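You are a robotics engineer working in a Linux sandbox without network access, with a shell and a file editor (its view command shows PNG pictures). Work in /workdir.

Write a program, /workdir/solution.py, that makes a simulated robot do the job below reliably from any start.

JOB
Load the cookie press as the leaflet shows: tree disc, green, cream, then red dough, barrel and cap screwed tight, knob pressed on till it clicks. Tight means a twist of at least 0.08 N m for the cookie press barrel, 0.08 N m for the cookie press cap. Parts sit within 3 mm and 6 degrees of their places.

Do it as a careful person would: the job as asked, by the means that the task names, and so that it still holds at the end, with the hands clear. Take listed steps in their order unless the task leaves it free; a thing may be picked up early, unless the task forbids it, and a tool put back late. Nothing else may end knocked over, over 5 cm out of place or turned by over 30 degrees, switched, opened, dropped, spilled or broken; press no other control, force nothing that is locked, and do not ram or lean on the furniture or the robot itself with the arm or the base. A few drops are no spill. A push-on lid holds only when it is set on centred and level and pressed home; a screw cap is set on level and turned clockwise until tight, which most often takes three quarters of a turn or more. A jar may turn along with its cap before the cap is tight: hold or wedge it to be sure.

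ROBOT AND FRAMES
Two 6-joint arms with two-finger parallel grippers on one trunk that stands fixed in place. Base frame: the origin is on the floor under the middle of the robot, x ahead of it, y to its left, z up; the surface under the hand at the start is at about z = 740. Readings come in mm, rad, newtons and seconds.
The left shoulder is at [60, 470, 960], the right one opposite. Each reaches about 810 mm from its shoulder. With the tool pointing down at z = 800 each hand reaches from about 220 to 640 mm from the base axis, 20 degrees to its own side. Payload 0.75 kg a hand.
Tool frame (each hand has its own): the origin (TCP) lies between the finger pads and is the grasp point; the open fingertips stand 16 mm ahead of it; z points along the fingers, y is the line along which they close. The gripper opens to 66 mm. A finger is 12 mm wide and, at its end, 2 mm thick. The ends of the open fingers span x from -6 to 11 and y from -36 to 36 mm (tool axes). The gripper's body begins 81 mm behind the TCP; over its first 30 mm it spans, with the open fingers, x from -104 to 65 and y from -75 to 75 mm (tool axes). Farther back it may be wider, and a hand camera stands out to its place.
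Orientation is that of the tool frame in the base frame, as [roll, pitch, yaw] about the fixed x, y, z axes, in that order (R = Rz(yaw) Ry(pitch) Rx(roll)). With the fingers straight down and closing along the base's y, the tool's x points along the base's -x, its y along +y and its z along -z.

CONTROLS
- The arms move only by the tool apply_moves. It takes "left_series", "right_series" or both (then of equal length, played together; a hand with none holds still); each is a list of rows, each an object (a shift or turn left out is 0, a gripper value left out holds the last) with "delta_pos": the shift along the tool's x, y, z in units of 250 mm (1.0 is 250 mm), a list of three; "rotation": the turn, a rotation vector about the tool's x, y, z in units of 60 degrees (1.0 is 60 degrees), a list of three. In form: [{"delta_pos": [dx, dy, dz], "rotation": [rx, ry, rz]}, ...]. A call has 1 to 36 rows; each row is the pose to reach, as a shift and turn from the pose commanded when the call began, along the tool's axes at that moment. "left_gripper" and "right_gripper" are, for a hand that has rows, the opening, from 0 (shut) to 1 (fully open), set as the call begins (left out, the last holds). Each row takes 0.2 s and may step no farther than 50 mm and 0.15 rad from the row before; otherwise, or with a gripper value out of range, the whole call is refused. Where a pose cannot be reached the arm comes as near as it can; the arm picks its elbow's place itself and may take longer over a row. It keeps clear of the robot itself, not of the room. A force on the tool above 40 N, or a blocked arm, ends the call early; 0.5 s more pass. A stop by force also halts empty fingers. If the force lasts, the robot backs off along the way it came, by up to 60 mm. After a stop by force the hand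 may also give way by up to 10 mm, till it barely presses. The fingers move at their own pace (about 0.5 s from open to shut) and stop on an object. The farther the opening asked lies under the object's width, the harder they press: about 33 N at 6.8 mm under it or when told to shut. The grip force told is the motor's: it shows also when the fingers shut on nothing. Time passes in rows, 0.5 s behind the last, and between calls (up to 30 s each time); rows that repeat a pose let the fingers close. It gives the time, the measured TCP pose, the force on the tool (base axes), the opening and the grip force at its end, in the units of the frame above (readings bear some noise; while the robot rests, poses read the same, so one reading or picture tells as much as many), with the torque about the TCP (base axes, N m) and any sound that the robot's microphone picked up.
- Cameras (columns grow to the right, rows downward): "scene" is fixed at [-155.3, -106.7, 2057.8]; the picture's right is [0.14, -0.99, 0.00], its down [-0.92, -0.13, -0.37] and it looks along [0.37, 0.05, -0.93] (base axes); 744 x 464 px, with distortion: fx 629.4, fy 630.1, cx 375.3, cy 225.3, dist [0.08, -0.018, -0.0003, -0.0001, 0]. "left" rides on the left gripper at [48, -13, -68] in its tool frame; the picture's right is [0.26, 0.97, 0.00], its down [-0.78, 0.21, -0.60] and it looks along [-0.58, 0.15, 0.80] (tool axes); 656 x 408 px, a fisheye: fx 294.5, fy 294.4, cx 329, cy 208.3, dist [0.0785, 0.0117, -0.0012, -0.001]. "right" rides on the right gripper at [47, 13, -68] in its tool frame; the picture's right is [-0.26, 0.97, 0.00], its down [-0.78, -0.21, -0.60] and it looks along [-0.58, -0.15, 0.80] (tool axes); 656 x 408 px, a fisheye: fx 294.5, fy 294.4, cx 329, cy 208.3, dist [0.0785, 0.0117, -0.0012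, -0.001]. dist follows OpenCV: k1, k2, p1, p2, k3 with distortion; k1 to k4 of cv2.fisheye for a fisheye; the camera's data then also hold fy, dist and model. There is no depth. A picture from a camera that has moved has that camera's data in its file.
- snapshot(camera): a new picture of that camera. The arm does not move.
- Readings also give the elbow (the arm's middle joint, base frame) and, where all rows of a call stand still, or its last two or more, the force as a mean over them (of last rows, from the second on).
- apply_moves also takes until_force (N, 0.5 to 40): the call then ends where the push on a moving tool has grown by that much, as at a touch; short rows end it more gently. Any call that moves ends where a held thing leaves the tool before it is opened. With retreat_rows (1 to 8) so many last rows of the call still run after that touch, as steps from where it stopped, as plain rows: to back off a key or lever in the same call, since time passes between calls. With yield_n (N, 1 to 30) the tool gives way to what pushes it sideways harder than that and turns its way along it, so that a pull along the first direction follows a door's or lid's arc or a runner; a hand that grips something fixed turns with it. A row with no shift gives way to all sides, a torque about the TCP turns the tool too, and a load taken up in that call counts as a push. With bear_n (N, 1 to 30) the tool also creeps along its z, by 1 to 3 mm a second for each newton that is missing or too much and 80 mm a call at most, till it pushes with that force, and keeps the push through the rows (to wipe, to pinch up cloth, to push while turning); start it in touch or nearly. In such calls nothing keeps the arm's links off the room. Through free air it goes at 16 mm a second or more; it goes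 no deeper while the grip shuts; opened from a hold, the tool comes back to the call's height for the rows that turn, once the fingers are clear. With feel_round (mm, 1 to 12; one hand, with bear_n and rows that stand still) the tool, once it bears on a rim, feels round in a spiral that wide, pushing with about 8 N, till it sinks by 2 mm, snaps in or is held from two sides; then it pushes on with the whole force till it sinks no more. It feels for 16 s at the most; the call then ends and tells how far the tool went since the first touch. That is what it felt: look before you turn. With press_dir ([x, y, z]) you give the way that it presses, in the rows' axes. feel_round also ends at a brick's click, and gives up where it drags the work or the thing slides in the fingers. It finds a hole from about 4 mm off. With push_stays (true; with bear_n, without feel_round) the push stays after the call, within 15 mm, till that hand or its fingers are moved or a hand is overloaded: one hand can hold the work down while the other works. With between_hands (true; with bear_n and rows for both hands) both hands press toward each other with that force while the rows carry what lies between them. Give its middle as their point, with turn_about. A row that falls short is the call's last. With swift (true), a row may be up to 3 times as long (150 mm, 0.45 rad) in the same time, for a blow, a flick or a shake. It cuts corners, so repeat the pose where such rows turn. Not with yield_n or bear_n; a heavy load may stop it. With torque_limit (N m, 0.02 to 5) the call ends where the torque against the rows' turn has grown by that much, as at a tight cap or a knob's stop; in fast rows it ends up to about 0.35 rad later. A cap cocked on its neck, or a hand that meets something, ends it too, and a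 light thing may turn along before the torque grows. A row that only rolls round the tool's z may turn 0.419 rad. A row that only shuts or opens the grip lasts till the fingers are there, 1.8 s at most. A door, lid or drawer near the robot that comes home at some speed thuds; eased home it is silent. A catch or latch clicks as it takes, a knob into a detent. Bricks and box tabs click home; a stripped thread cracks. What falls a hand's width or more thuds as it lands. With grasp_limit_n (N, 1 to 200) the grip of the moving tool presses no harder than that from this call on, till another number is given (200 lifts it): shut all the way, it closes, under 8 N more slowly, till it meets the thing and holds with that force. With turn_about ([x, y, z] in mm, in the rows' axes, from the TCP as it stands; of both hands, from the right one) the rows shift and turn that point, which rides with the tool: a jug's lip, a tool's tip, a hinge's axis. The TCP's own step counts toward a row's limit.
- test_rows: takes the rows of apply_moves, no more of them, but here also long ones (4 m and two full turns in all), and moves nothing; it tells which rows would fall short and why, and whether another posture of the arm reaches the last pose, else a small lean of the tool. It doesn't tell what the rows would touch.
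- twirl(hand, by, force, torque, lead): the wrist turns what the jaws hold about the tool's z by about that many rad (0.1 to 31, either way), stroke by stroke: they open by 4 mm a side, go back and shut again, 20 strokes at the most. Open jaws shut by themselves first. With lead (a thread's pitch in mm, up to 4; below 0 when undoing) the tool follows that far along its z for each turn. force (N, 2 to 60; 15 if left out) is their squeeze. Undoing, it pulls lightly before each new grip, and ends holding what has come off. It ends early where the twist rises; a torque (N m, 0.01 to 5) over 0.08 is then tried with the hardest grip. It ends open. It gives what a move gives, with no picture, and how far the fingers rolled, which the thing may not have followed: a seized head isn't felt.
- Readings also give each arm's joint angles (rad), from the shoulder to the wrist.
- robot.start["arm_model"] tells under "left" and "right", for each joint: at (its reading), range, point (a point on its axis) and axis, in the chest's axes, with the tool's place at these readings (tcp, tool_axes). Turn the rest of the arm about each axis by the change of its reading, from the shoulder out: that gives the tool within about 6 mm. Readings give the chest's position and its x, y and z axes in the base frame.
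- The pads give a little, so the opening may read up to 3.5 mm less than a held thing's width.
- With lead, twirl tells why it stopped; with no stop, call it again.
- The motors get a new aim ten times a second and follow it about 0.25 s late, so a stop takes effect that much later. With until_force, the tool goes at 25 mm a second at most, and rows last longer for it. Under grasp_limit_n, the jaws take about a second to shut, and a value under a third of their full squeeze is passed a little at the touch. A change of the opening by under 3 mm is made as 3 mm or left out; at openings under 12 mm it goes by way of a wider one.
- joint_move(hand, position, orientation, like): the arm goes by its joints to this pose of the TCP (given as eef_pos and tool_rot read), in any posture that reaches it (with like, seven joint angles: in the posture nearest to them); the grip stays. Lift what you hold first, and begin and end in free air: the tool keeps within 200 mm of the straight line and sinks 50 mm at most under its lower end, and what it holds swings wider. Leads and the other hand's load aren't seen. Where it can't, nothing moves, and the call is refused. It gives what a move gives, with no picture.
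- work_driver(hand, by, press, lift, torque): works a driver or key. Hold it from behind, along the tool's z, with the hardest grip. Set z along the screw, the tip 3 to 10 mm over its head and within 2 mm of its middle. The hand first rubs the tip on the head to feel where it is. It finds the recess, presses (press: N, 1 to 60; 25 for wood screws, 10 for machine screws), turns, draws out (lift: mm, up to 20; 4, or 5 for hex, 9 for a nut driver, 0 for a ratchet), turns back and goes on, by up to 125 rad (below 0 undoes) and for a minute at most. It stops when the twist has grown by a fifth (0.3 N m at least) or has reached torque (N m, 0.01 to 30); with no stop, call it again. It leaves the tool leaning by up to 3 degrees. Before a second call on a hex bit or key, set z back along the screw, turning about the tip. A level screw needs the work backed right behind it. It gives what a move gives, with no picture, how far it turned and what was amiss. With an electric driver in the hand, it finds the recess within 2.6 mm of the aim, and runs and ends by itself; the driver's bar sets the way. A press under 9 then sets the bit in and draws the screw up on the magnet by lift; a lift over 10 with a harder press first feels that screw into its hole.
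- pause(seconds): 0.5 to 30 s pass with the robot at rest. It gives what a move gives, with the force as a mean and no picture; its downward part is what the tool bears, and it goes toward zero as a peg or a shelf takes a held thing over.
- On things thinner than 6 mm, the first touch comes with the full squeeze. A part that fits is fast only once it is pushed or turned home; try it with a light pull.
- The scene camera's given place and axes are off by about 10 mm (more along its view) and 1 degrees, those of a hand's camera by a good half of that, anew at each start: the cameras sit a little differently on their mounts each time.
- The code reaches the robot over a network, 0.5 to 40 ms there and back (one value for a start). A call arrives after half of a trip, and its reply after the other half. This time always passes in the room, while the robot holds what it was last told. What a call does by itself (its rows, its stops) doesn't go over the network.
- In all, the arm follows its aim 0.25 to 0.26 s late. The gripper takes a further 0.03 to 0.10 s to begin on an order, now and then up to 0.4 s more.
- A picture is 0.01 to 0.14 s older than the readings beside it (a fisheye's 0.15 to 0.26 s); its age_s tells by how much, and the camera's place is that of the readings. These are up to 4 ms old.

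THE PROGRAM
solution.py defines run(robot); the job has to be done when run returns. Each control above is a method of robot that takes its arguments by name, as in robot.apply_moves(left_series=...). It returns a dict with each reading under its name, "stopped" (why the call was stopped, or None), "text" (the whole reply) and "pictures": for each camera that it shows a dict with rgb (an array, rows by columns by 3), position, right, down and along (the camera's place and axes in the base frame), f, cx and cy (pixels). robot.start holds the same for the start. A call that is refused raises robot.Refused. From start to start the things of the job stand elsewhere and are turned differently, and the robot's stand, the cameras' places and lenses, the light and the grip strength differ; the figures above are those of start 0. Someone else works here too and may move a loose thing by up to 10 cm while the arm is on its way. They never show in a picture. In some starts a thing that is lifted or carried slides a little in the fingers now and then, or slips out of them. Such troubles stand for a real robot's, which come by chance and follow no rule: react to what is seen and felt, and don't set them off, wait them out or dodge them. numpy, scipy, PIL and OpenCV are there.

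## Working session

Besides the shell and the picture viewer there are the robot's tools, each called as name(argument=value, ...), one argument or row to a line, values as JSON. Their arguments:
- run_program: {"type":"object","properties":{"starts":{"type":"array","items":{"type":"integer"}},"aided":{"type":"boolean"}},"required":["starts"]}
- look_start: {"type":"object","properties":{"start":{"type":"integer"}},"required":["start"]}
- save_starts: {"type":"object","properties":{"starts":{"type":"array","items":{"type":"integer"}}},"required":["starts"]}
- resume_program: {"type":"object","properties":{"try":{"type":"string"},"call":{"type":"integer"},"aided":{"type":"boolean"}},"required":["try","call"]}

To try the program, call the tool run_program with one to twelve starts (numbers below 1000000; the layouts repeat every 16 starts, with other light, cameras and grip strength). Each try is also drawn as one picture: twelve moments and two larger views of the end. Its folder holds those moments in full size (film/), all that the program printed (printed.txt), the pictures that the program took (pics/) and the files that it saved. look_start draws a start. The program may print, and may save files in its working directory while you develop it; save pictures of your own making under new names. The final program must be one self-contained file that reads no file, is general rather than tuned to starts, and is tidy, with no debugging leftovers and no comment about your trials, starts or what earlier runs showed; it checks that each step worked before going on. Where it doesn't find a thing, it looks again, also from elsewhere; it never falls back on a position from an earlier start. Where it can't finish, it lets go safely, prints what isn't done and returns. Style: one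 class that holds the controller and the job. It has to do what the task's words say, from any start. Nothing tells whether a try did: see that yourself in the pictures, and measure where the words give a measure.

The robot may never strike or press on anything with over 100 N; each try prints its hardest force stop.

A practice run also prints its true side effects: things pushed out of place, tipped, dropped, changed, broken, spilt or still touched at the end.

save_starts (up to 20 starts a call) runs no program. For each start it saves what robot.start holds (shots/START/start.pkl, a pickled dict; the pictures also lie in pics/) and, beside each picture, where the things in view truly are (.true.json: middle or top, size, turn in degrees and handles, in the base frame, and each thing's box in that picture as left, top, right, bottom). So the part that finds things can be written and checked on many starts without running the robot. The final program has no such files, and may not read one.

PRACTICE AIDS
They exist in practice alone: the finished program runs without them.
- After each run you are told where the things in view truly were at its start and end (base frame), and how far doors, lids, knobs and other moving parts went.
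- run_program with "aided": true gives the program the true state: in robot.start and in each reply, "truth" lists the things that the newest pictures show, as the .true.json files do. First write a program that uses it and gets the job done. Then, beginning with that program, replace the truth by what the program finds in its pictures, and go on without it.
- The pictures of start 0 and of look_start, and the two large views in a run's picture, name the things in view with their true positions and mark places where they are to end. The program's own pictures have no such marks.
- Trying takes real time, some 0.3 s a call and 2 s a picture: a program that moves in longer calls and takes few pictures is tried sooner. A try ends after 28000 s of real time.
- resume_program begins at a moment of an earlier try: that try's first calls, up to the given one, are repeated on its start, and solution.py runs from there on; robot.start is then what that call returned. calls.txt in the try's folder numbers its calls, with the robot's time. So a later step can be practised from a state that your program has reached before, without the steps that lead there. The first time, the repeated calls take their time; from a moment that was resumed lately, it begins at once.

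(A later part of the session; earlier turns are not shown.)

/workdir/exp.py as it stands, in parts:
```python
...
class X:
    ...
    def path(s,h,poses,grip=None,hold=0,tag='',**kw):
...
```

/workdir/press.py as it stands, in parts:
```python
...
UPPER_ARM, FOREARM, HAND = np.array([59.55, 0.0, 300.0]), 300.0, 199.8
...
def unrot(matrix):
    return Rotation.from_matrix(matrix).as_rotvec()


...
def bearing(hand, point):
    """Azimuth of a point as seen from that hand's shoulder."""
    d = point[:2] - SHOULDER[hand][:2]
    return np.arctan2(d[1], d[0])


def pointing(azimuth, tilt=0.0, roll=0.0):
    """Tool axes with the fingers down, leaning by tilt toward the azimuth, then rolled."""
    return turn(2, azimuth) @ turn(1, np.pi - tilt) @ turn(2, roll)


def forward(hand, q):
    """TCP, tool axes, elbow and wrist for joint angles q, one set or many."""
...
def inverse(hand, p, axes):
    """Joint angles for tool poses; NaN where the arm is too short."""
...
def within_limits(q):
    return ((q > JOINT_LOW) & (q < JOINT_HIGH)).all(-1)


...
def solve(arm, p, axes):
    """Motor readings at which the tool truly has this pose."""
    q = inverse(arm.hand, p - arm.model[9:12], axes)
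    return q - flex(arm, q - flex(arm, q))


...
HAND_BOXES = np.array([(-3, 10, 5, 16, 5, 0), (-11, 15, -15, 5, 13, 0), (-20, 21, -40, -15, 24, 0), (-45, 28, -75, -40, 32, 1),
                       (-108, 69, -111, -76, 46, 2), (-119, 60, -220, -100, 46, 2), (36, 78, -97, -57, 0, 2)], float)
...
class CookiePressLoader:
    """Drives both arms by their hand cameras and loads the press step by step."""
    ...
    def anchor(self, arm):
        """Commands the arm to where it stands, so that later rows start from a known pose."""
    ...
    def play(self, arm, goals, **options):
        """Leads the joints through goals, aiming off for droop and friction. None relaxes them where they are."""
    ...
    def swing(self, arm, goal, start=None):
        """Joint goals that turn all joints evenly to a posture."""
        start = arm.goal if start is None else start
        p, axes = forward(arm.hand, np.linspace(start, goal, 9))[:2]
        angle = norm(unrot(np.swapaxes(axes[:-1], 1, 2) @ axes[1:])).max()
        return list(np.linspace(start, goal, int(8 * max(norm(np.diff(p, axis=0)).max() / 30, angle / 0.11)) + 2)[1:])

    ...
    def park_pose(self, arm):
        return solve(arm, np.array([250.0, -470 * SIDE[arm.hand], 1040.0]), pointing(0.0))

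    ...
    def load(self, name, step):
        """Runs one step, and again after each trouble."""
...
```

```bash
cd /workdir && cat src/75_fit.py src/80_job.py src/90_main.py
```

```text
    # ------------------------------------------------------------ work on the press

    @property
    def press(self):
        return self.parts["foot"]

    def set_fitted(self, names):
        """Notes which parts belong to the press."""
        self.fitted = names
        layers = [(PARTS[name][0], SEATS[name]) for name in ["foot"] + names]
        rigid = [layer for layer in layers if layer[0] in ("foot", "barrel", "cap")]
        self.press.shape = make_shape("press" if "barrel" in names else "foot", rigid, [x for x in layers if x not in rigid])
        for name in names:
            self.parts.pop(name, None)

    def work_axes(self, arm, height):
        """Tool axes for work straight over the press, rolled away from tall neighbours if need be."""
        rolls = np.array([0, 0.5, -0.5, 1, -1, 1.5, -1.5])
        axes = pointing(np.full(len(rolls), bearing(arm.hand, self.press.base)), 0.0, rolls)
        cost = pose_cost(arm, self.press.base + UP * height, axes, 66, balls_of(self.others("foot")), self.board)
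        return axes[(cost + 0.05 * abs(rolls)).argmin()]

    def inspect(self, arm):
        """Measures the press with the empty hand from three places above it."""
        axes, views = self.work_axes(arm, self.press.shape.height), []
        for x, y, z in ((-26, -13 * SIDE[arm.hand], 70), (-8, 22, 42), (-8, -22, 42)):
            p = on_axis(self.press, self.press.shape.height) + axes @ [x, y, -z]
            if views:
                self.play(arm, self.line(arm, p, axes) + [solve(arm, p, axes)] * 2)
            else:
                self.travel(arm, solve(arm, p, axes), 66)
            views.append(self.watch(arm))
            self.refit("foot", views, 14.0 if len(views) == 1 else 1.0)
        self.press_views = views

    def at_seat(self, name):
        """Fits a part at its seat in the press, from the views of the last inspection."""
        kind, seat = PARTS[name][0], on_axis(self.press, SEATS[name])
        below = make_shape("foot", [("foot", 0)], [(PARTS[part][0], SEATS[part]) for part in self.fitted if part != name])
        screens, lean = [make_body(below, self.press.base, self.press.axis)], 0.2 if kind == "disc" else 0.02
        body = search_body(make_body(SHAPES[kind], seat), self.press_views, lattice(np.eye(3), (1.5, 1.5, 8), 0.75), screens)
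        return fit_body(body, self.press_views, (1, 1, 2, lean, lean, lean), others=screens, reaches=(4, 3, 2))

    def seated(self, name):
        """Whether the last inspection shows a part at its seat: a dough by its colour, the others by their edges."""
        if PARTS[name][0] == "dough":
            top = ring(self.press, SEATS[name] + SHAPES["dough"].height, 3.5)
            return share_of(name, self.press_views[0], top, 0.2) > 0.6 and not self.in_mouth(name)
        body = self.at_seat(name)
        rise = middle(body)[2] - on_axis(self.press, SEATS[name] + body.shape.height / 2)[2]
        if name == "disc" and (rise > 5 or not self.in_mouth(name)):
            return False
        return body.match > 0.37 and abs(rise) < 10 and body.axis[2] > 0.99

    def in_mouth(self, name):
        """Whether a dough's colour fills the barrel's mouth, or the disc's shows in the foot."""
        if name == "disc":
            return share_of(name, self.press_views[0], ring(self.press, 20, 17), 0.25) > 0.3
        mouth = ring(self.press, MOUTH + 3, 15)
        return name in HUES and all(share_of(name, view, mouth, 0.14) > 0.85 for view in self.press_views[1:])

    def tamp(self, arm, level):
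        """Lowers the fingertips on a wedged part, twice crosswise, pushing it lightly down to a level."""
        for roll in (0.0, 1.5):
            axes = self.work_axes(arm, level) @ turn(2, roll)
            p = on_axis(self.press, level) - axes @ [4, 0, 16]
            self.travel(arm, solve(arm, p + UP * 40, axes), 22)
            for height in range(24, -1, -4):
                self.play(arm, self.line(arm, p + UP * height) + [solve(arm, p + UP * height, axes)])
                if tool_pose(arm)[0][2] > p[2] + height + 5:
                    break
            self.lift(arm, 40)

    def present(self, arm, mouth):
        """Brings the held part over a mouth on the press and measures both. Returns the mouth and the tool's axes."""
        kept, shape = self.press, arm.held.body.shape
        target = make_body(shape, mouth)
        p, axes = tool_for(arm.held.body, target, self.work_axes(arm, mouth[2] - kept.base[2]))
        self.travel(arm, solve(arm, p + axes @ [-14, 14, -35], axes))
        views = [self.watch(arm)]
        self.ease(arm, p + axes @ [-16, -8, -30], axes, UP * 5)
        views.append(self.snap(arm))
        self.gauge(arm, views)
        slide = norm(middle(arm.held.body) - middle(grasped(shape, 0)))
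        if slide > 10 or abs(arm.held.body.axis[0]) > (0.07 if shape.kind in ("barrel", "cap") else 0.25):
            raise Trouble("the %s has slid in the fingers" % arm.held.name)
        if norm(self.refit("foot", views[-1:]).base - kept.base) < 2.0:
            self.parts["foot"] = kept
        target.base = mouth + self.press.base - kept.base
        return target.base, tool_for(arm.held.body, target, axes)[1]

    def height_of(self, arm, tip=0.0):
        return on_axis(placed(arm.held.body, *tool_pose(arm)), tip)[2]

    def aim(self, arm, mouth, axes, tip=0.0, gap=4.0):
        """Stops the held part's point at height tip a gap above the mouth, so that the shoulder alone lowers it in."""
        point, reach = on_axis(arm.held.body, tip), radius(arm.hand, mouth)
        goal = solve(arm, mouth - axes @ point, axes) - SHOULDER_ONLY * gap / reach
        for i in range(16):
            self.ease(arm, *tool_pose(arm, goal), learn=max(0.6 - 0.1 * i, 0.25))
            p, now = tool_pose(arm, arm.q + SHOULDER_ONLY * (self.height_of(arm, tip) - mouth[2]) / reach)
            if norm((p + now @ point - mouth)[:2]) < 0.3 + 0.03 * i:
                return
        raise Trouble("the arm doesn't come to rest over the press")

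    def sink(self, arm, level, tip=0.0):
        """Lowers the held part's point to a level with the shoulder alone; returns how far it stays above."""
        drop = SHOULDER_ONLY * (self.height_of(arm, tip) - level) / radius(arm.hand, tool_pose(arm)[0])
        self.play(arm, [arm.goal + drop * t for t in (0.25, 0.5, 0.75, 1, 1)])
        return self.height_of(arm, tip) - level

    def enter(self, arm, mouth, axes, depth, tip=0.0):
        """Lowers the held part into a mouth, trying a little to each side where it lands on the rim."""
        for x, y in DITHER:
            self.aim(arm, mouth + axes @ [x, y, 0], axes, tip)
            if self.sink(arm, mouth[2] - depth, tip) < depth - 2.5:
                return
            self.check_grip(arm)
        raise Trouble("the %s doesn't go in" % arm.held.name)

    def bear(self, arm, force):
        """Pushes down with about that force from where the arm stands."""
        if not arm.push:
            arm.goal = arm.q
        arm.push, arm.way = force, np.array([0, 1.0, 1, 0, 0, 0])
        self.play(arm, [arm.goal] * 3)

    def screw_down(self, arm):
        """Turns the held part clockwise, stroke by stroke, till the wrist lags for good; returns whether it did."""
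        roll, lags = np.eye(6)[5] * SIDE[arm.hand], []
        for stroke in range(5):
            if stroke:
                self.grip(arm, 66)
                self.play(arm, self.swing(arm, arm.goal - roll * (2.6 + arm.goal @ roll)))
                self.grip(arm, 0)
                self.check_grip(arm)
            self.bear(arm, 12)
            tight = False
            while arm.goal @ roll < 2.3 and not tight:
                self.play(arm, self.swing(arm, arm.goal + roll * min(0.87, 2.6 - arm.goal @ roll)))
                lags.append((arm.goal - arm.q) @ roll)
                tight = len(lags) > 6 and min(lags[-3:]) * STIFFNESS[5] > TIGHT
            self.yield_to_work(arm)
            if tight:
                break
        return tight

    def foot_follows(self, arm):
        """Lifts the barrel a little and looks whether the foot comes along; if so, both are set down again."""
        p = tool_pose(arm)[0]
        self.lift(arm, 26, 4)
        self.play(arm, [arm.goal] * 2)
        self.check_grip(arm)
        rise, end = tool_pose(arm)[0][2] - p[2], placed(arm.held.body, *tool_pose(arm)).base
        foot = make_body(SHAPES["foot"], np.r_[end[:2], self.press.base[2] + rise / 2])
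        seen = search_body(foot, [self.snap(arm)], lattice(np.eye(3), (8, 8, rise / 2 + 5), 1.0))
        if seen.base[2] < foot.base[2]:
            self.press.base[:2] = seen.base[:2]
            return False
        self.lift(arm, -28, 4)
        self.play(arm, [arm.goal] * 2)
        self.yield_to_work(arm)
        return True

    def take_hold(self, arm, name):
        """Grasps a part that sits loosely on the press, unless the hand has it already."""
        if not arm.held:
            self.confirm(arm, name)
            self.close_on(arm, name, self.at_seat(name), 0, tool_pose(arm)[1])

    def withdraw(self, arm):
        """Lets go of a fitted part and takes the hand up."""
        if arm.held.name in ("barrel", "cap"):
            self.press.base[:2] = middle(placed(arm.held.body, *tool_pose(arm)))[:2]
        self.let_go(arm)
        self.lift(arm, max(on_axis(self.press, self.press.shape.height)[2] + 40 - tool_pose(arm)[0][2], 25), 20)

    def confirm(self, arm, name):
        """Looks whether a part is at its seat, and helps one along that has stuck on the way."""
        for _ in range(3):
            self.inspect(arm)
            if self.seated(name):
                return
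            if not self.in_mouth(name):
                break
            self.tamp(arm, SEATS[name] + 3 if name == "disc" else MOUTH)
        self.set_fitted([part for part in self.fitted if part != name])
        raise Trouble("the %s is not at its seat" % name)

    # ------------------------------------------------------------ the steps

    def offer(self, arm, name, level, either_end=False):
        """Fetches a part and holds it over the press, which is measured first if that is still to do."""
        if not self.press_views:
            self.inspect(arm)
        centre = on_axis(self.at_seat("plunger"), SHAPES["plunger"].height) if level is None else on_axis(self.press, level)
        self.fetch(name, arm, either_end)
        return self.present(arm, centre)

    def fit_disc(self, name):
        arm = self.left
        if name not in self.fitted:
            self.shift("foot", self.station_for_barrel)
            self.aim(arm, *self.offer(arm, name, SHAPES["foot"].height + 5), gap=0.0)
            self.set_fitted([name])
            self.withdraw(arm)
        self.confirm(arm, name)

    def fit_barrel(self, name):
        """Screws the barrel in. Its ends look alike, so it is turned over if the first one doesn't bite."""
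        arm = self.left
        for _ in range(4):
            if name not in self.fitted:
                self.shift("foot", self.station_for_barrel)
                self.enter(arm, *self.offer(arm, name, SHAPES["foot"].height, either_end=not self.ends_known), 6)
                self.set_fitted(self.fitted + [name])
            self.take_hold(arm, name)
            tight, self.press_views = self.screw_down(arm), []
            if self.foot_follows(arm):
                self.withdraw(arm)
                if tight:
                    return
            else:
                self.set_fitted(self.fitted[:-1])
                arm.held.body, arm.held.grasp, self.ends_known = flipped(arm.held.body), len(GRASPS[name]) - 1, True
                self.put(arm, self.plan(name, fitter=arm))
                self.confirm(arm, "disc")
        raise Trouble("the barrel doesn't get tight")

    def station_for_barrel(self, spots):
        return station_cost(self.left, spots, 785, 935)

    def station_for_loading(self, spots):
        """The cost of each spot for work by the right arm, with the left one able to reach the rod."""
        return station_cost(self.right, spots, 890, 1005) + np.where(radius("left", spots) < 755, 0, np.inf)

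    def move_press(self):
        """Takes the press to where it can be loaded, after clearing that place."""
        if np.isfinite(self.station_for_loading(self.press.base + lattice(np.eye(3), (15, 15, 0), 15.0))).any() and self.cleared:
            return
        spots = free_spots(self.board, 30.0)
        near = {name: norm(spots[:, :2] - middle(body)[:2]) for name, body in self.parts.items() if name != "foot"}
        cost = self.station_for_loading(spots)
        for name, distance in near.items():
            cost += np.where(distance < 110, 1 if name in SEATS else np.inf, np.maximum(170 - distance, 0) * 0.002)
        station = spots[cost.argmin()]
        for name in near:
            if near[name][cost.argmin()] < 110:
                self.shift(name, lambda spots: station_cost(self.right, spots, 770, 860)
                           + np.where(norm((spots - station)[:, :2]) > 140, 0, np.inf))
        self.shift("foot", lambda spots: np.where(norm((spots - station)[:, :2]) < 10, 0, np.inf))
        self.cleared, self.press_views = True, []

    def fit_dough(self, name):
        arm = self.right
        if name not in self.fitted:
            self.move_press()
            self.enter(arm, *self.offer(arm, name, MOUTH, either_end=True), 6)
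            self.set_fitted(self.fitted + [name])
            self.lift(arm, on_axis(self.press, MOUTH)[2] + 19 - tool_pose(arm)[0][2], 3)
            self.withdraw(arm)
        self.confirm(arm, name)

    def fit_plunger(self, name):
        arm = self.right
        if name not in self.fitted:
            self.move_press()
            self.enter(arm, *self.offer(arm, name, MOUTH), 6)
            self.set_fitted(self.fitted + [name])
            self.lift(arm, on_axis(self.press, SEATS[name])[2] + 3 - self.height_of(arm), 5)
            self.withdraw(arm)
        self.confirm(arm, name)

    def fit_cap(self, name):
        arm = self.right
        if name not in self.fitted:
            self.move_press()
            top, axes = self.offer(arm, name, None)
            self.enter(arm, top, axes, 6, tip=15)
            self.set_fitted(self.fitted + [name])
            mouth = on_axis(self.press, MOUTH)
            self.play(arm, self.line(arm, tool_for(arm.held.body, make_body(SHAPES[name], mouth + UP * 18), axes)[0], axes, 6))
            self.enter(arm, mouth, axes, 6)
        self.take_hold(arm, name)
        if not self.screw_down(arm):
            raise Trouble("the cap doesn't get tight")
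        self.withdraw(arm)
        self.confirm(arm, name)

    def clamp_rod(self, arm):
        """Holds the rod from the side, the fingers resting on the cap, so that the dough is spared the push."""
        axes, boss = pointing(bearing(arm.hand, self.press.base), np.pi / 2), SEATS["cap"] + SHAPES["cap"].height
        self.play(arm, self.swing(arm, solve(arm, on_axis(self.press, boss + 18) - axes[:, 2] * 110, axes)))
        self.ease(arm, on_axis(self.press, boss - 15) - axes[:, 2] * 85, axes)
        view = self.snap(arm)
        seen = search_body(self.press, [view], lattice(axes, (7, 7, 6), 1.0))
        seen = fit_body(seen, [view], (3, 3, 2, 0.01, 0.01, 0.01), axes)
        p = on_axis(seen, boss + 17) - axes[:, 2] * 6
        self.play(arm, self.line(arm, p - axes[:, 2] * 60, axes), **{arm.hand + "_gripper": 0.6})
        self.ease(arm, p, axes, unit(UP - axes[:, 2]) * 8, learn=0)
        self.grip(arm, 17)
        self.lift(arm, -18, 3)
        self.play(arm, [arm.goal] * 3, **{arm.hand + "_gripper": 0.0})
        self.play(arm, [arm.goal] * 3)
        if not 7 < arm.width < 14:
            raise Trouble("the rod is not between the fingers")

    def unclamp_rod(self, arm):
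        self.play(arm, [arm.goal] * 2, **{arm.hand + "_gripper": 17 / 66})
        self.yield_to_work(arm)
        self.lift(arm, 8, 3)
        self.grip(arm, 40)
        self.back_off(arm, 110)
        self.play(arm, self.swing(arm, self.park_pose(arm)))

    def fit_knob(self, name):
        arm = self.right
        if name not in self.fitted:
            self.move_press()
            top, axes = self.offer(arm, name, None)
            self.enter(arm, top, axes, 6)
            self.set_fitted(self.fitted + [name])
            self.heard = ""
            self.sink(arm, top[2] - 9)
        if "snap" not in self.heard:
            self.take_hold(arm, name)
            try:
                self.clamp_rod(self.left)
                for force in range(8, 31, 4):
                    if "snap" not in self.heard:
                        self.bear(arm, force)
                self.yield_to_work(arm)
                self.withdraw(arm)
            finally:
                self.unclamp_rod(self.left)
        if "snap" not in self.heard:
            raise Trouble("the knob has not clicked")
        if arm.held:
            self.withdraw(arm)
        self.confirm(arm, name)

    def free_hands(self):
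        """Lets go of what is fitted or lost, takes both hands up and sets down what they still hold."""
        for arm in self.arms:
            if arm.push:
                self.yield_to_work(arm)
            held = arm.held
            if held and (held.name in self.fitted or not self.holds(arm)):
                self.let_go(arm)
                if held.name not in self.fitted:
                    self.parts[held.name].doubt = 100.0
            height = tool_pose(arm)[0][2]
            if height < 1000:
                self.play(arm, self.line(arm, *tool_pose(arm, self.raised(arm, arm.goal, height + 60)), step=8))
        for arm in self.arms:
            if arm.held:
                self.put(arm, self.plan(arm.held.name, spot_cost=lambda spots: station_cost(arm, spots, 770, 900)))

    def recover(self, trouble, name):
        """Frees the hands after a trouble in a part's step and finds out where everything is now."""
        if isinstance(trouble, Lost):
            self.parts[trouble.name].doubt = 100.0
        self.free_hands()
        body = self.parts.get(name)
        if name not in self.fitted and not self.press.doubt and (not body or norm((middle(body) - self.press.base)[:2]) < 40):
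            self.inspect(self.left if name in ("disc", "barrel") else self.right)
            if self.seated(name) or self.in_mouth(name):
                self.set_fitted(self.fitted + [name])
        self.press_views = []
        doubtful = [part for part, body in self.parts.items() if body.doubt]
        if len(doubtful) == 1:
            self.look_for(doubtful[0])
        else:
            self.look_round()

    def load(self, name, step):
        """Runs one step, and again after each trouble."""
        trouble = None
        for _ in range(7):
            try:
                if trouble:
                    self.recover(trouble, name)
                return step(name)
            except (Trouble, self.robot.Refused, ValueError) as new:
                trouble = new
        raise trouble

    def stand_down(self):
        """Leaves the hands empty and clear of the work."""
        for _ in range(2):
            try:
                self.free_hands()
                for arm in self.arms:
                    self.follow_route(arm, self.park_pose(arm), 66, 2)
                return
            except Exception as error:
                print("Trouble in standing down: %s." % error)

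    def run(self):
        steps = {"disc": self.fit_disc, "barrel": self.fit_barrel, "green": self.fit_dough, "cream": self.fit_dough,
                 "red": self.fit_dough, "plunger": self.fit_plunger, "cap": self.fit_cap, "knob": self.fit_knob}
        try:
            self.survey()
            for name in list(steps):
                self.load(name, steps[name])
                del steps[name]
            print("The cookie press is loaded.")
        except Exception as error:
            print("Stopped, as %s. Not fitted: %s." % (error, ", ".join(steps)))
        self.stand_down()



def run(robot):
    CookiePressLoader(robot).run()
```

```bash
cd /workdir && ls runs/041_start48 | head -20; sed -n 360,375p runs/041_start48/calls.txt | cut -c1-400; cat dev.py; cat rec.py
```

```text
calls.txt
dev.pkl
film
film.png
log.txt
pics
printed.txt
rec.pkl
solution.py
360 655.5 s snapshot
361 656.9 s apply_moves
362 657.0 s snapshot
363 662.1 s apply_moves
364 662.1 s snapshot
365 664.7 s apply_moves
366 664.7 s snapshot
367 665.9 s apply_moves
368 666.6 s joint_move
369 667.3 s joint_move
370 669.5 s apply_moves
371 675.5 s apply_moves
372 678.0 s apply_moves
373 678.0 s snapshot
374 680.7 s apply_moves
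375 680.7 s snapshot
import sys,copy,time,traceback,pickle; sys.path.insert(0,'/workdir')
import press; from press import *; from rec import *
np.set_printoptions(precision=1,suppress=True,linewidth=220)
NAMES={'foot':'press foot','disc':'tree disc','barrel':'barrel','green':'green dough','cream':'cream dough','red':'red dough','plunger':'plunger','cap':'press cap','knob':'knob','flower':'flower','star':'star disc'}
def short(k):
    for n,v in NAMES.items():
        if v in k: return n
def bs(b): return '%s t%.1f%s'%(b.base,np.degrees(np.arccos(np.clip(b.axis[2],-1,1))),' m%.2f'%b.match if hasattr(b,'match') else '')
def hs(b): return '%s lean%.1f'%(b.base,np.degrees(np.arctan2(-b.axis[0],-b.axis[2])))
def fmt(x):
    if isinstance(x,Record):
        if hasattr(x,'hand'): return x.hand
        if hasattr(x,'place'): return 'hop(%s g%d%s -> %s)'%(x.arm.hand,x.grasp,' lean%.0f'%np.degrees(GRASPS[x.body.shape.kind][x.grasp][1]),bs(x.place) if x.place else None)
        if hasattr(x,'shape'): return bs(x)
        return 'v%d'%getattr(x,'n',-1)
    if isinstance(x,(list,tuple)): return '['+','.join(fmt(v) for v in x[:4])+']'
    if isinstance(x,np.ndarray): return str(x) if x.size==3 else '.'
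    if isinstance(x,float): return '%.2f'%x
    return 'fn' if callable(x) else str(x)
class Dev(CookiePressLoader):
    depth=0
    def __init__(s,robot,log='log.txt'):
        s.f=open(log,'w'); s.n=0; s.seen={}; s.views=[]; s.fits=[]; s.t0=time.time(); super().__init__(robot)
    def say(s,*a): print('%4d %6.1f'%(getattr(s.robot,'i',None) if isinstance(s.robot,Replay) else len(s.robot.calls),s.reply['time_s']),'  '*s.depth,*a,file=s.f,flush=True)
    def note(s,r):
        super().note(r)
        if r['stopped']: s.say('STOPPED',r['stopped'])
        if 'heard' in r['text']: s.say('HEARD',r['text'][r['text'].find('heard'):])
    def snap(s,arm):
        v=super().snap(arm); v.n=len(s.views); v.call=(s.robot.i if isinstance(s.robot,Replay) else len(s.robot.calls))-1
        r=s.robot.calls[v.call][2]; T={short(t['name']):t for t in r.get('truth') or [] if short(t['name'])}
        s.views.append(dict(call=v.call,hand=arm.hand,q=v.q,width=v.width,truth=T))
        held=[a.held.name for a in s.arms if a.held]
        for n,t in T.items():
            c=np.array(t['centre']); o=s.seen.get(n)
            if n not in held and o is not None and (norm(c-o[0])>2.5 or abs(t['tilt']-o[1])>2): s.say('   TRUTH',n,o[0],'->',c,'tilt',t['tilt'],'(v%d)'%v.n)
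            s.seen[n]=(c,t['tilt'])
        for a in s.arms:
            if a.held and a.held.name in T and s.board is not None and a is arm:
                t=T[a.held.name]; p,R=tool_pose(a); s.say('   truth in hand',R.T@(s.tomodel(t['centre'])-p),'tilt',t['tilt'],'w',a.width)
        return v
    def tomodel(s,p):
        if not hasattr(s,'tb'): s.tb=[t for k,t in s.robot.truth.items() if 'board' in k][0]
        return turn(2,s.board[2]-np.radians(s.tb['yaw']+90))@(np.array(p,float)-np.r_[s.tb['centre'][:2],0])+np.r_[s.board[:2],0]
    def save(s): pickle.dump(dict(views=s.views,fits=s.fits,arms=s.arms,board=s.board),open('dev.pkl','wb'))
def wrap(name,post=None,enter=False):
    f=getattr(CookiePressLoader,name,None)
    if f is None: return
    def g(s,*a,**k):
        args=' '.join(fmt(x) for x in a)
        if enter: s.say('>',name,args)
        s.depth+=enter
        try: r=f(s,*a,**k)
        except Exception as e: s.depth-=enter; s.say('!',name,args,repr(e)[:120] if isinstance(e,Trouble) else traceback.format_exc()); raise
        s.depth-=enter; s.last=r
        if not enter or r is not None or post: s.say('=',name,'' if enter else args,'' if r is None else '-> '+fmt(r),post(s,*a) if post else '')
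        return r
    setattr(Dev,name,g)
for n in 'fit_disc fit_barrel move_press fit_dough fit_plunger fit_cap fit_knob pick put inspect present enter screw_down clamp_rod unclamp_rod look_for recover look_round take_hold tamp foot_follows free_hands stand_down'.split(): wrap(n,enter=True)
for n in 'refit plan sink locate seated in_mouth'.split(): wrap(n)
wrap('survey',lambda s:' '.join('\n      %s %s'%(n,bs(b)) for n,b in s.parts.items())+' real %.0f'%(time.time()-s.t0),True)
wrap('at_seat',lambda s,n:'rise %.1f'%(s.last.base[2]-s.press.base[2]-SEATS[n]))
wrap('gauge',lambda s,a,v:hs(a.held.body)+' mid %s m%.2f'%(middle(a.held.body),a.held.body.match))
wrap('grip',lambda s,a,*x:'w %.1f z %.1f'%(a.width,tool_pose(a)[0][2]))
wrap('bear',lambda s,a,*x:'z %.1f F %s'%(s.height_of(a),s.reply[a.hand+'_wrist_force']))
_ease=CookiePressLoader.ease
def ease(s,arm,p,axes,*a,**k):
    _ease(s,arm,p,axes,*a,**k); s.say('   ease',tool_pose(arm)[0]-p)
Dev.ease=ease
_play=CookiePressLoader.play
def play(s,arm,goals,**k):
    _play(s,arm,goals,**k)
    if arm.push and arm.held and len(goals)>3: s.say('   twist lag %.0f z %.1f w %.1f'%((arm.goal-arm.q)[5]*1000*SIDE[arm.hand],s.height_of(arm),arm.width))
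Dev.play=play
def drive(robot):
    r=Recorder(robot); m=Dev(r); fb=press.fit_body
    def fit(body,views,spread,axes=np.eye(3),others=(),reaches=(5,3,2,2)):
        b=fb(body,views,spread,axes,others,reaches)
        if m.parts or m.pedestals: 
            if m.pedestals: m.fits.append(dict(who=sys._getframe(1).f_code.co_name+'/'+sys._getframe(2).f_code.co_name,body=copy.copy(body),views=[v.n for v in views],spread=spread,axes=axes,others=[copy.copy(o) for o in others],reaches=reaches,result=make_body(b.shape,b.base,b.axis),match=b.match))
        return b
    press.fit_body=fit
    try: m.run(); print(m.reply['time_s'],'real %.0f'%(time.time()-m.t0)); m.say('DONE')
    except Exception as e: m.say(traceback.format_exc()); print('EXC',repr(e)[:200],m.fitted)
    finally: r.save(); m.save()
import pickle,glob,cv2,numpy as np,os
class Recorder:
    def __init__(s,robot):
        s.robot=robot; s.start=robot.start; s.Refused=robot.Refused; s.calls=[]; s.truth={}
        s.first={k:v for k,v in robot.start.items()}; s.see(robot.start)
    def see(s,r):
        for t in r.get('truth') or []: s.truth[t['name']]=t
    def __getattr__(s,name):
        def f(**kw):
            try: r=getattr(s.robot,name)(**kw)
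            except s.Refused as e: s.calls.append((name,kw,('Refused',str(e)))); raise
            s.see(r); c=dict(r); c['pictures']={h:{k:v for k,v in p.items() if k!='rgb'} for h,p in (r.get('pictures') or {}).items()}
            s.calls.append((name,kw,c)); return r
        return f
    def save(s): pickle.dump((s.first,s.calls),open('rec.pkl','wb'))
class Done(BaseException): pass
class Replay:
    class Refused(Exception): pass
    def __init__(s,d,upto=None):
        s.start,s.calls=pickle.load(open(d+'/rec.pkl','rb')); s.i=0; s.truth={}; s.see(s.start); s.upto=upto
        s.pic={}
        for h in ('left','right','scene'):
            I=[i for i,c in enumerate(s.calls) if isinstance(c[2],dict) and h in c[2]['pictures']]; F=sorted(glob.glob(f'{d}/pics/*_{h}.png'),key=lambda f:int(os.path.basename(f).split('_')[0]))
            for i,f in zip(I[::-1],F[::-1]): s.pic[i,h]=f
    see=Recorder.see
    def reply(s,i):
        r=dict(s.calls[i][2]); r['pictures']={h:dict(p,rgb=cv2.imread(s.pic[i,h])[...,::-1].copy()) for h,p in r['pictures'].items()}; return r
    def __getattr__(s,name):
        def f(**kw):
            if s.i>=(s.upto or len(s.calls)) or s.calls[s.i][0]!=name: raise Done(s.i,name)
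            s.i+=1
            if not isinstance(s.calls[s.i-1][2],dict): raise s.Refused()
            r=s.reply(s.i-1); s.see(r); return r
        return f
```

```bash
cd /workdir && cat > /tmp/t8.py <<'E'
import sys; sys.path.insert(0,'/workdir')
import pickle
from press import *
np.set_printoptions(precision=3,suppress=True,linewidth=200)
st,calls=pickle.load(open('runs/041_start48/rec.pkl','rb'))
for i,(n,kw,r) in enumerate(calls):
    if isinstance(r,dict) and 'out of reach' in r['text']:
        print(i,n,len(kw.get('right_series',[])))
        print(r['text'][:1200]); 
        print(calls[i-2][2]['right_eef_pos'],calls[i-2][2]['right_tool_rot'],calls[i-2][2]['right_joint angles'])
        for row in kw['right_series']: print(np.array(row['delta_pos'])*250,np.array(row['rotation'])*60)
        break
E
./py /tmp/t8.py; grep -n "cream" runs/041_start48/log.txt | head -20 | cut -c1-200
```

```text
366 apply_moves 9
time_s: 665.9
left_eef_pos: [241.6, 474.5, 1038.6]
left_tool_rot: [3.128, -0.028, 3.103]
left_wrist_force: [0.6, 0.9, -0.5]
left_wrist_torque: [-0.01, 0.03, 0.01]
left_width: 66.0
left_grip_force: 0.0
left_joint angles: [-0.009, -0.574, 0.0, 2.166, -0.014, 1.58, -0.049]
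left_elbow: [-52.9, 469.0, 1244.0]
right_eef_pos: [221.4, -377.8, 793.2]
right_tool_rot: [-3.112, 0.021, -0.393]
right_wrist_force: [2.3, 1.7, 5.8]
right_wrist_torque: [-0.17, 0.27, 0.05]
right_width: 61.9
right_grip_force: 0.0
right_joint angles: [0.482, -0.03, 0.0, 2.71, 0.08, 0.452, -2.339]
right_elbow: [105.0, -446.0, 1261.9]
right hand out of reach, approached as far as the arm can: row 3 (row 3: the arm would meet the robot's body; short by 4.0 mm and 0.0 rad)
right joints allow a turn about the tool's z of: [0.0, -0.175]
chest position: [-0.1, 0.1, 960.0]
chest axes: [[1.0, 0.0, 0.0], [0.0, 1.0, 0.0], [0.0, 0.0, 1.0]]
[219.6, -378.7, 817.3] [-3.11, 0.025, -0.379] [0.478, -0.15, 0.0, 2.698, 0.068, 0.586, -2.34]
[-3.184  2.528 23.715] [-0.59  -0.441  1.374]
[-1.954  4.077 27.948] [-0.837 -0.236  0.543]
[-1.253  5.165 31.457] [-0.972 -0.142  0.344]
[-0.84   5.979 34.253] [-1.07  -0.079  0.214]
[-0.63   6.545 36.346] [-1.143 -0.035  0.085]
[-0.503  6.93  37.737] [-1.19  -0.007 -0.001]
[-0.503  6.93  37.737] [-1.19  -0.007 -0.001]
[-0.503  6.93  37.737] [-1.19  -0.007 -0.001]
[ 2.062  2.769 34.96 ] [-0.525  0.454  0.241]
2:  60  125.4    = locate {'disc': ('disc', (-0.61, -0.27, 4.87)), 'flower': ('disc', (0.67, 0.04, 4.3)), 'star': ('disc', (0.0, -0.7, 5.1)), 'green': ('dough', (-0.32, -0.31, 4.89)), 'red': ('dough',
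13:      cream [ 223.7 -383.3  750. ] t0.0 m0.69 
297: 362  656.9  > fit_dough cream
299: 362  656.9    = plan cream True -> hop(right g0 lean0 -> None) 
300: 362  656.9    > pick cream hop(right g0 lean0 -> None)
301: 364  662.1      = refit cream [v73] -> [ 224.5 -383.2  750.1] t0.0 m0.79 
303: 366  664.7      = refit cream [v74] 4.00 -> [ 224.5 -383.2  751. ] t0.0 m0.72 
304: 369  667.3    ! pick cream hop(right g0 lean0 -> None) Trouble('a move fell short')
305: 369  667.3  ! fit_dough cream Trouble('a move fell short')
306: 369  667.3  > recover a move fell short cream
310: 412  776.2  > fit_dough cream
316: 418  785.2    = plan cream True -> hop(right g0 lean0 -> None) 
317: 418  785.2    > pick cream hop(right g0 lean0 -> None)
318: 420  790.4      = refit cream [v96] -> [ 224.  -383.1  749.5] t0.0 m0.75 
320: 422  793.0      = refit cream [v97] 4.00 -> [ 225.5 -382.   750.8] t0.1 m0.72 
321: 425  795.2    ! pick cream hop(right g0 lean0 -> None) Trouble('a move fell short')
322: 425  795.2  ! fit_dough cream Trouble('a move fell short')
323: 425  795.2  > recover a move fell short cream
327: 468  903.3  > fit_dough cream
333: 474  912.2    = plan cream True -> hop(right g0 lean0 -> None) 
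```

```bash
cd /workdir && cp solution.py /tmp/devwrap.py && cp solution.py devwrap.py && cat > solution.py <<'E'
import sys,re,pickle; sys.path.insert(0,'/workdir')
from press import *
def run(robot):
    m=CookiePressLoader(robot); out=[]
    for arm in m.arms:
        m.anchor(arm); m.play(arm,m.swing(arm,m.park_pose(arm)))
    arm=m.right; first=True
    for roll in (0,1.2,-1.2,2.5,-2.5):
      for tilt in (0,-0.3,0.4):
        q=solve(arm,np.array([300.,-400,980]),pointing(0.3,tilt,roll))
        if not within_limits(q): print('skip',roll,tilt); continue
        m.play(arm,m.swing(arm,q)+[q])
        p0,a0=forward('right',arm.aim)[:2]
        for x,y in ((200,-380),(230,-380),(260,-380),(290,-380),(215,-200),(260,-200),(215,-50)):
            az=bearing('right',np.array([x,y,0.])); a=pointing(az,tilt,roll)
            zs=np.arange(920,744,-5.)
            rows=[{"delta_pos":(a0.T@(np.array([x,y,z])-p0)/250).tolist(),"rotation":(unrot(a0.T@a)/np.radians(60)).tolist()} for z in zs]
            try: r=robot.test_rows(right_series=rows)
            except robot.Refused as e: print('ref',e); continue
            out.append((roll,tilt,x,y,az,zs,r['text']))
            if first and 'body' in r['text']: print(r['text'][:600]); first=False
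    pickle.dump(out,open('probe.pkl','wb'))
E
```

```text
(no output)
```

run_program(
  starts=[48],
  aided=true,
)

```text
start 48: the program ran to its end; ended at 55 s after 125 calls; force stops 0; side effects: none; picture: runs/042_start48/film.png
truly, at the start (base frame, mm): cookie press foot middle [456.0, 66.0, 764.0], turned 44.0 degrees; tree disc middle [284.0, 237.0, 761.0], turned -50.0 degrees; chilled green dough middle [286.0, -287.0, 764.0], turned 69.0 degrees; chilled cream dough middle [223.0, -379.0, 764.0], turned 76.0 degrees; chilled red dough middle [367.0, -135.0, 764.0], turned -33.0 degrees; cookie press plunger middle [502.0, -222.0, 800.0], turned -163.0 degrees; cookie press barrel middle [499.0, 208.0, 772.0], turned 123.0 degrees; cookie press cap middle [447.0, -356.0, 763.0], turned 107.0 degrees; cookie press knob middle [405.0, 321.0, 764.0], turned -21.0 degrees; flower disc middle [285.0, 152.0, 761.0], turned -50.0 degrees; star disc middle [283.0, 322.0, 761.0], turned -50.0 degrees; blue work board middle [356.0, -7.0, 750.0], turned -90.0 degrees; cookie press leaflet middle [685.0, 18.0, 873.0], turned -89.0 degrees
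truly, at the end (base frame, mm): cookie press foot middle [456.0, 66.0, 764.0], turned 44.0 degrees; tree disc middle [284.0, 237.0, 761.0], turned -50.0 degrees; chilled green dough middle [286.0, -287.0, 764.0], turned 69.0 degrees; chilled cream dough middle [223.0, -379.0, 764.0], turned 76.0 degrees; chilled red dough middle [367.0, -135.0, 764.0], turned -33.0 degrees; cookie press plunger middle [502.0, -222.0, 800.0], turned -163.0 degrees; cookie press barrel middle [499.0, 208.0, 772.0], turned 123.0 degrees; cookie press cap middle [447.0, -356.0, 763.0], turned 107.0 degrees; cookie press knob middle [405.0, 321.0, 764.0], turned -21.0 degrees; star disc middle [283.0, 322.0, 761.0], turned -50.0 degrees; flower disc middle [285.0, 152.0, 761.0], turned -50.0 degrees
right hand would fall short: row 16, 17, 18, 19, 20, 21, 22, 23, 24, 25, 26, 27, 28, 29, 30, 31, 32, 33, 34, 35, 36 (row 16: the arm would meet the robot's body; short by 8.0 mm and 0.0 rad; no clear posture reaches the last pose from here)
```

```bash
cd /workdir && cat > /tmp/t9.py <<'E'
import sys,re,pickle; sys.path.insert(0,'/workdir')
from press import *
np.set_printoptions(precision=0,suppress=True,linewidth=200)
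out=pickle.load(open('runs/042_start48/probe.pkl','rb'))
x0, x1, z0, z1, beyond, solid = HAND_BOXES.T
for roll,tilt,x,y,az,zs,t in out:
    m=re.search(r"\(row (\d+): ([^;]*); short by ([\d.]+)",t)
    if not m: print(roll,tilt,x,y,'free'); continue
    z=zs[int(m[1])-1]; a=pointing(az,tilt,roll); p=np.array([x,y,z])
    w=p-a[:,2]*HAND
    print(roll,tilt,x,y,'z',z,m[2][:34],m[3],'| heel',p+a@[-104,0,-81],'cam',p+a@[60,13,-68],'wrist',w, 'q2 %.2f'%inverse('right',p,a)[2])
E
./py /tmp/t9.py | grep -v free | head -120; ./py /tmp/t9.py | grep free | tr '\n' ';'
```

```text
0 0 200 -380 z 845.0 the arm would meet the robot's bod 8.0 | heel [ 287. -324.  926.] cam [ 142. -402.  913.] wrist [ 200. -380. 1045.] q2 2.71
0 0 230 -380 z 760.0 the arm would meet the robot's bod 6.0 | heel [ 322. -331.  841.] cam [ 171. -397.  828.] wrist [ 230. -380.  960.] q2 2.69
0 0 215 -200 z 840.0 the arm would meet the robot's bod 4.0 | heel [ 267. -110.  921.] cam [ 174. -246.  908.] wrist [ 215. -200. 1040.] q2 2.22
0 0 215 -50 z 840.0 the arm would meet the robot's bod 6.0 | heel [251.  48. 921.] cam [ 182. -102.  908.] wrist [ 215.  -50. 1040.] q2 1.64
0 -0.3 200 -380 z 845.0 the arm would meet the robot's bod 6.0 | heel [ 304. -313.  892.] cam [ 162. -389.  928.] wrist [ 250. -348. 1036.] q2 2.53
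0 -0.3 215 -200 z 840.0 the arm would meet the robot's bod 7.0 | heel [276. -93. 887.] cam [ 185. -226.  923.] wrist [ 244. -149. 1031.] q2 1.99
0 -0.3 215 -50 z 845.0 the arm would meet the robot's bod 3.0 | heel [258.  66. 892.] cam [190. -80. 928.] wrist [ 235.    5. 1036.] q2 1.32
0 0.4 200 -380 z 865.0 the arm would meet the robot's bod 5.0 | heel [ 254. -345.  980.] cam [ 124. -413.  904.] wrist [ 135. -422. 1049.] q2 2.92
0 0.4 230 -380 z 845.0 the arm would meet the robot's bod 5.0 | heel [ 287. -350.  960.] cam [ 152. -407.  884.] wrist [ 161. -416. 1029.] q2 2.89
0 0.4 260 -380 z 785.0 the arm would meet the robot's bod 3.0 | heel [ 319. -354.  900.] cam [ 180. -402.  824.] wrist [ 189. -412.  969.] q2 2.87
0 0.4 215 -200 z 840.0 the arm would meet the robot's bod 4.0 | heel [ 247. -144.  955.] cam [ 163. -264.  879.] wrist [ 176. -267. 1024.] q2 2.52
0 0.4 260 -200 z 770.0 the arm would meet the robot's bod 5.0 | heel [ 298. -148.  885.] cam [ 201. -258.  809.] wrist [ 214. -263.  954.] q2 2.46
0 0.4 215 -50 z 840.0 the arm would meet the robot's bod 6.0 | heel [237.  10. 955.] cam [ 175. -122.  879.] wrist [ 188. -123. 1024.] q2 2.00
1.2 0 200 -380 z 855.0 the arm would meet the robot's bod 5.0 | heel [ 284. -441.  936.] cam [ 159. -334.  923.] wrist [ 200. -380. 1055.] q2 2.69
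1.2 0 230 -380 z 790.0 the arm would meet the robot's bod 7.0 | heel [ 309. -448.  871.] cam [ 193. -331.  858.] wrist [ 230. -380.  990.] q2 2.68
1.2 0 215 -200 z 760.0 the arm would meet the robot's bod 6.0 | heel [ 318. -216.  841.] cam [ 158. -178.  828.] wrist [ 215. -200.  960.] q2 2.26
1.2 0 215 -50 z 760.0 the arm would meet the robot's bod 6.0 | heel [319. -48. 841.] cam [155. -38. 828.] wrist [215. -50. 960.] q2 1.67
1.2 -0.3 200 -380 z 835.0 the arm would meet the robot's bod 8.0 | heel [ 303. -429.  901.] cam [ 176. -323.  903.] wrist [ 250. -348. 1026.] q2 2.54
1.2 -0.3 215 -200 z 760.0 the arm would meet the robot's bod 7.0 | heel [ 329. -196.  826.] cam [ 168. -160.  828.] wrist [ 244. -149.  951.] q2 2.02
1.2 -0.3 215 -50 z 760.0 the arm would meet the robot's bod 8.0 | heel [327. -27. 826.] cam [162. -19. 828.] wrist [235.   5. 951.] q2 1.36
1.2 0.4 200 -380 z 890.0 the arm would meet the robot's bod 7.0 | heel [ 255. -460.  979.] cam [ 137. -348.  949.] wrist [ 135. -422. 1074.] q2 2.86
1.2 0.4 230 -380 z 860.0 the arm would meet the robot's bod 6.0 | heel [ 278. -464.  949.] cam [ 170. -343.  919.] wrist [ 161. -416. 1044.] q2 2.86
1.2 0.4 260 -380 z 800.0 the arm would meet the robot's bod 7.0 | heel [ 303. -467.  889.] cam [ 203. -339.  859.] wrist [ 189. -412.  984.] q2 2.86
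1.2 0.4 215 -200 z 815.0 the arm would meet the robot's bod 6.0 | heel [ 301. -246.  904.] cam [ 145. -200.  874.] wrist [ 176. -267.  999.] q2 2.53
1.2 0.4 215 -50 z 770.0 the arm would meet the robot's bod 6.0 | heel [307. -81. 859.] cam [146. -62. 829.] wrist [ 188. -123.  954.] q2 2.02
-1.2 0 200 -380 z 855.0 the arm would meet the robot's bod 7.0 | heel [ 179. -278.  936.] cam [ 199. -441.  923.] wrist [ 200. -380. 1055.] q2 2.69
-1.2 0 230 -380 z 805.0 the arm would meet the robot's bod 7.0 | heel [ 218. -277.  886.] cam [ 224. -441.  873.] wrist [ 230. -380. 1005.] q2 2.67
-1.2 0 215 -200 z 830.0 the arm would meet the robot's bod 4.0 | heel [ 150. -119.  911.] cam [ 243. -255.  898.] wrist [ 215. -200. 1030.] q2 2.23
-1.2 0 215 -50 z 820.0 the arm would meet the robot's bod 7.0 | heel [137.  19. 901.] cam [251. -99. 888.] wrist [ 215.  -50. 1020.] q2 1.66
-1.2 -0.3 200 -380 z 840.0 the arm would meet the robot's bod 3.0 | heel [ 198. -266.  906.] cam [ 217. -430.  915.] wrist [ 250. -348. 1031.] q2 2.54
-1.2 -0.3 230 -380 z 745.0 the arm would meet the robot's bod 3.0 | heel [ 238. -266.  811.] cam [ 243. -431.  820.] wrist [ 282. -352.  936.] q2 2.48
-1.2 -0.3 215 -200 z 815.0 the arm would meet the robot's bod 6.0 | heel [ 161. -100.  881.] cam [ 253. -236.  890.] wrist [ 244. -149. 1006.] q2 2.01
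-1.2 -0.3 215 -50 z 805.0 the arm would meet the robot's bod 8.0 | heel [145.  40. 871.] cam [259. -79. 880.] wrist [235.   5. 996.] q2 1.35
-1.2 0.4 200 -380 z 890.0 the arm would meet the robot's bod 7.0 | heel [ 150. -297.  979.] cam [ 179. -454.  939.] wrist [ 135. -422. 1074.] q2 2.86
-1.2 0.4 230 -380 z 860.0 the arm would meet the robot's bod 8.0 | heel [ 187. -293.  949.] cam [ 203. -452.  909.] wrist [ 161. -416. 1044.] q2 2.86
-1.2 0.4 260 -380 z 815.0 the arm would meet the robot's bod 6.0 | heel [ 223. -290.  904.] cam [ 228. -450.  864.] wrist [ 189. -412.  999.] q2 2.85
-1.2 0.4 215 -200 z 840.0 the arm would meet the robot's bod 7.0 | heel [ 133. -149.  929.] cam [ 231. -276.  889.] wrist [ 176. -267. 1024.] q2 2.52
-1.2 0.4 260 -200 z 790.0 the arm would meet the robot's bod 4.0 | heel [ 184. -140.  879.] cam [ 267. -277.  839.] wrist [ 214. -263.  974.] q2 2.46
-1.2 0.4 215 -50 z 835.0 the arm would meet the robot's bod 6.0 | heel [125. -13. 924.] cam [ 243. -122.  884.] wrist [ 188. -123. 1019.] q2 2.00
2.5 0 200 -380 z 845.0 the arm would meet the robot's bod 8.0 | heel [ 164. -477.  926.] cam [ 233. -328.  913.] wrist [ 200. -380. 1045.] q2 2.71
2.5 0 230 -380 z 810.0 the arm would meet the robot's bod 3.0 | heel [ 185. -474.  891.] cam [ 267. -331.  878.] wrist [ 230. -380. 1010.] q2 2.67
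2.5 0 215 -200 z 840.0 the arm would meet the robot's bod 6.0 | heel [ 227. -303.  921.] cam [ 221. -139.  908.] wrist [ 215. -200. 1040.] q2 2.22
2.5 0 215 -50 z 840.0 the arm would meet the robot's bod 6.0 | heel [ 245. -150.  921.] cam [210.  11. 908.] wrist [ 215.  -50. 1040.] q2 1.64
2.5 -0.3 200 -380 z 845.0 the arm would meet the robot's bod 4.0 | heel [ 187. -462.  947.] cam [ 248. -319.  893.] wrist [ 250. -348. 1036.] q2 2.53
2.5 -0.3 230 -380 z 745.0 the arm would meet the robot's bod 3.0 | heel [ 210. -461.  847.] cam [ 283. -323.  793.] wrist [ 282. -352.  936.] q2 2.48
2.5 -0.3 215 -200 z 840.0 the arm would meet the robot's bod 8.0 | heel [ 241. -279.  942.] cam [ 229. -124.  888.] wrist [ 244. -149. 1031.] q2 1.99
2.5 -0.3 215 -50 z 840.0 the arm would meet the robot's bod 7.0 | heel [ 254. -124.  942.] cam [217.  28. 888.] wrist [ 235.    5. 1031.] q2 1.33
2.5 0.4 200 -380 z 905.0 the arm would meet the robot's bod 6.0 | heel [ 143. -491.  947.] cam [ 207. -345.  989.] wrist [ 135. -422. 1089.] q2 2.82
2.5 0.4 230 -380 z 855.0 the arm would meet the robot's bod 7.0 | heel [ 163. -486.  897.] cam [ 240. -346.  939.] wrist [ 161. -416. 1039.] q2 2.87
2.5 0.4 260 -380 z 830.0 the arm would meet the robot's bod 5.0 | heel [ 187. -481.  872.] cam [ 272. -347.  914.] wrist [ 189. -412. 1014.] q2 2.83
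2.5 0.4 290 -380 z 755.0 the arm would meet the robot's bod 7.0 | heel [ 212. -477.  797.] cam [ 304. -347.  839.] wrist [ 218. -408.  939.] q2 2.77
2.5 0.4 215 -200 z 845.0 the arm would meet the robot's bod 4.0 | heel [ 215. -325.  887.] cam [ 205. -166.  929.] wrist [ 176. -267. 1029.] q2 2.51
2.5 0.4 260 -200 z 785.0 the arm would meet the robot's bod 6.0 | heel [ 246. -324.  827.] cam [ 254. -165.  869.] wrist [ 214. -263.  969.] q2 2.46
2.5 0.4 215 -50 z 845.0 the arm would meet the robot's bod 3.0 | heel [ 236. -173.  887.] cam [200. -18. 929.] wrist [ 188. -123. 1029.] q2 2.00
-2.5 0 200 -380 z 805.0 the arm would meet the robot's bod 7.0 | heel [  96. -373.  886.] cam [ 259. -397.  873.] wrist [ 200. -380. 1005.] q2 2.76
-2.5 0 230 -380 z 780.0 the arm would meet the robot's bod 6.0 | heel [ 127. -364.  861.] cam [ 287. -402.  848.] wrist [ 230. -380.  980.] q2 2.69
-2.5 0 215 -200 z 800.0 the arm would meet the robot's bod 8.0 | heel [ 120. -241.  881.] cam [ 275. -188.  868.] wrist [ 215. -200. 1000.] q2 2.25
-2.5 0 215 -50 z 815.0 the arm would meet the robot's bod 4.0 | heel [ 128. -107.  896.] cam [272. -28. 883.] wrist [ 215.  -50. 1015.] q2 1.66
-2.5 -0.3 215 -200 z 800.0 the arm would meet the robot's bod 3.0 | heel [ 133. -217.  902.] cam [ 284. -172.  853.] wrist [ 244. -149.  991.] q2 2.02
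-2.5 -0.3 215 -50 z 815.0 the arm would meet the robot's bod 8.0 | heel [137. -81. 917.] cam [279. -11. 868.] wrist [ 235.    5. 1006.] q2 1.34
-2.5 0.4 200 -380 z 885.0 the arm would meet the robot's bod 5.0 | heel [  75. -386.  927.] cam [ 234. -413.  963.] wrist [ 135. -422. 1069.] q2 2.87
-2.5 0.4 230 -380 z 855.0 the arm would meet the robot's bod 6.0 | heel [ 105. -376.  897.] cam [ 261. -416.  933.] wrist [ 161. -416. 1039.] q2 2.87
-2.5 0.4 260 -380 z 835.0 the arm would meet the robot's bod 5.0 | heel [ 136. -368.  877.] cam [ 289. -418.  913.] wrist [ 189. -412. 1019.] q2 2.83
-2.5 0.4 290 -380 z 780.0 the arm would meet the robot's bod 5.0 | heel [ 166. -361.  822.] cam [ 317. -419.  858.] wrist [ 218. -408.  964.] q2 2.77
-2.5 0.4 215 -200 z 805.0 the arm would meet the robot's bod 6.0 | heel [ 107. -263.  847.] cam [ 260. -214.  883.] wrist [ 176. -267.  989.] q2 2.54
-2.5 0.4 260 -200 z 780.0 the arm would meet the robot's bod 5.0 | heel [ 146. -250.  822.] cam [ 304. -219.  858.] wrist [ 214. -263.  964.] q2 2.46
-2.5 0.4 215 -50 z 810.0 the arm would meet the robot's bod 6.0 | heel [ 119. -130.  852.] cam [262. -56. 888.] wrist [ 188. -123.  994.] q2 2.02
0 0 260 -380 free;0 0 290 -380 free;0 0 260 -200 free;0 -0.3 230 -380 free;0 -0.3 260 -380 free;0 -0.3 290 -380 free;0 -0.3 260 -200 free;0 0.4 290 -380 free;1.2 0 260 -380 free;1.2 0 290 -380 free;1.2 0 260 -200 free;1.2 -0.3 230 -380 free;1.2 -0.3 260 -380 free;1.2 -0.3 290 -380 free;1.2 -0.3 260 -200 free;1.2 0.4 290 -380 free;1.2 0.4 260 -200 free;-1.2 0 260 -380 free;-1.2 0 290 -380 free;-1.2 0 260 -200 free;-1.2 -0.3 260 -380 free;-1.2 -0.3 290 -380 free;-1.2 -0.3 260 -200 free;-1.2 0.4 290 -380 free;2.5 0 260 -380 free;2.5 0 290 -380 free;2.5 0 260 -200 free;2.5 -0.3 260 -380 free;2.5 -0.3 290 -380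 free;2.5 -0.3 260 -200 free;-2.5 0 260 -380 free;-2.5 0 290 -380 free;-2.5 0 260 -200 free;-2.5 -0.3 200 -380 free;-2.5 -0.3 230 -380 free;-2.5 -0.3 260 -380 free;-2.5 -0.3 290 -380 free;-2.5 -0.3 260 -200 free;
```

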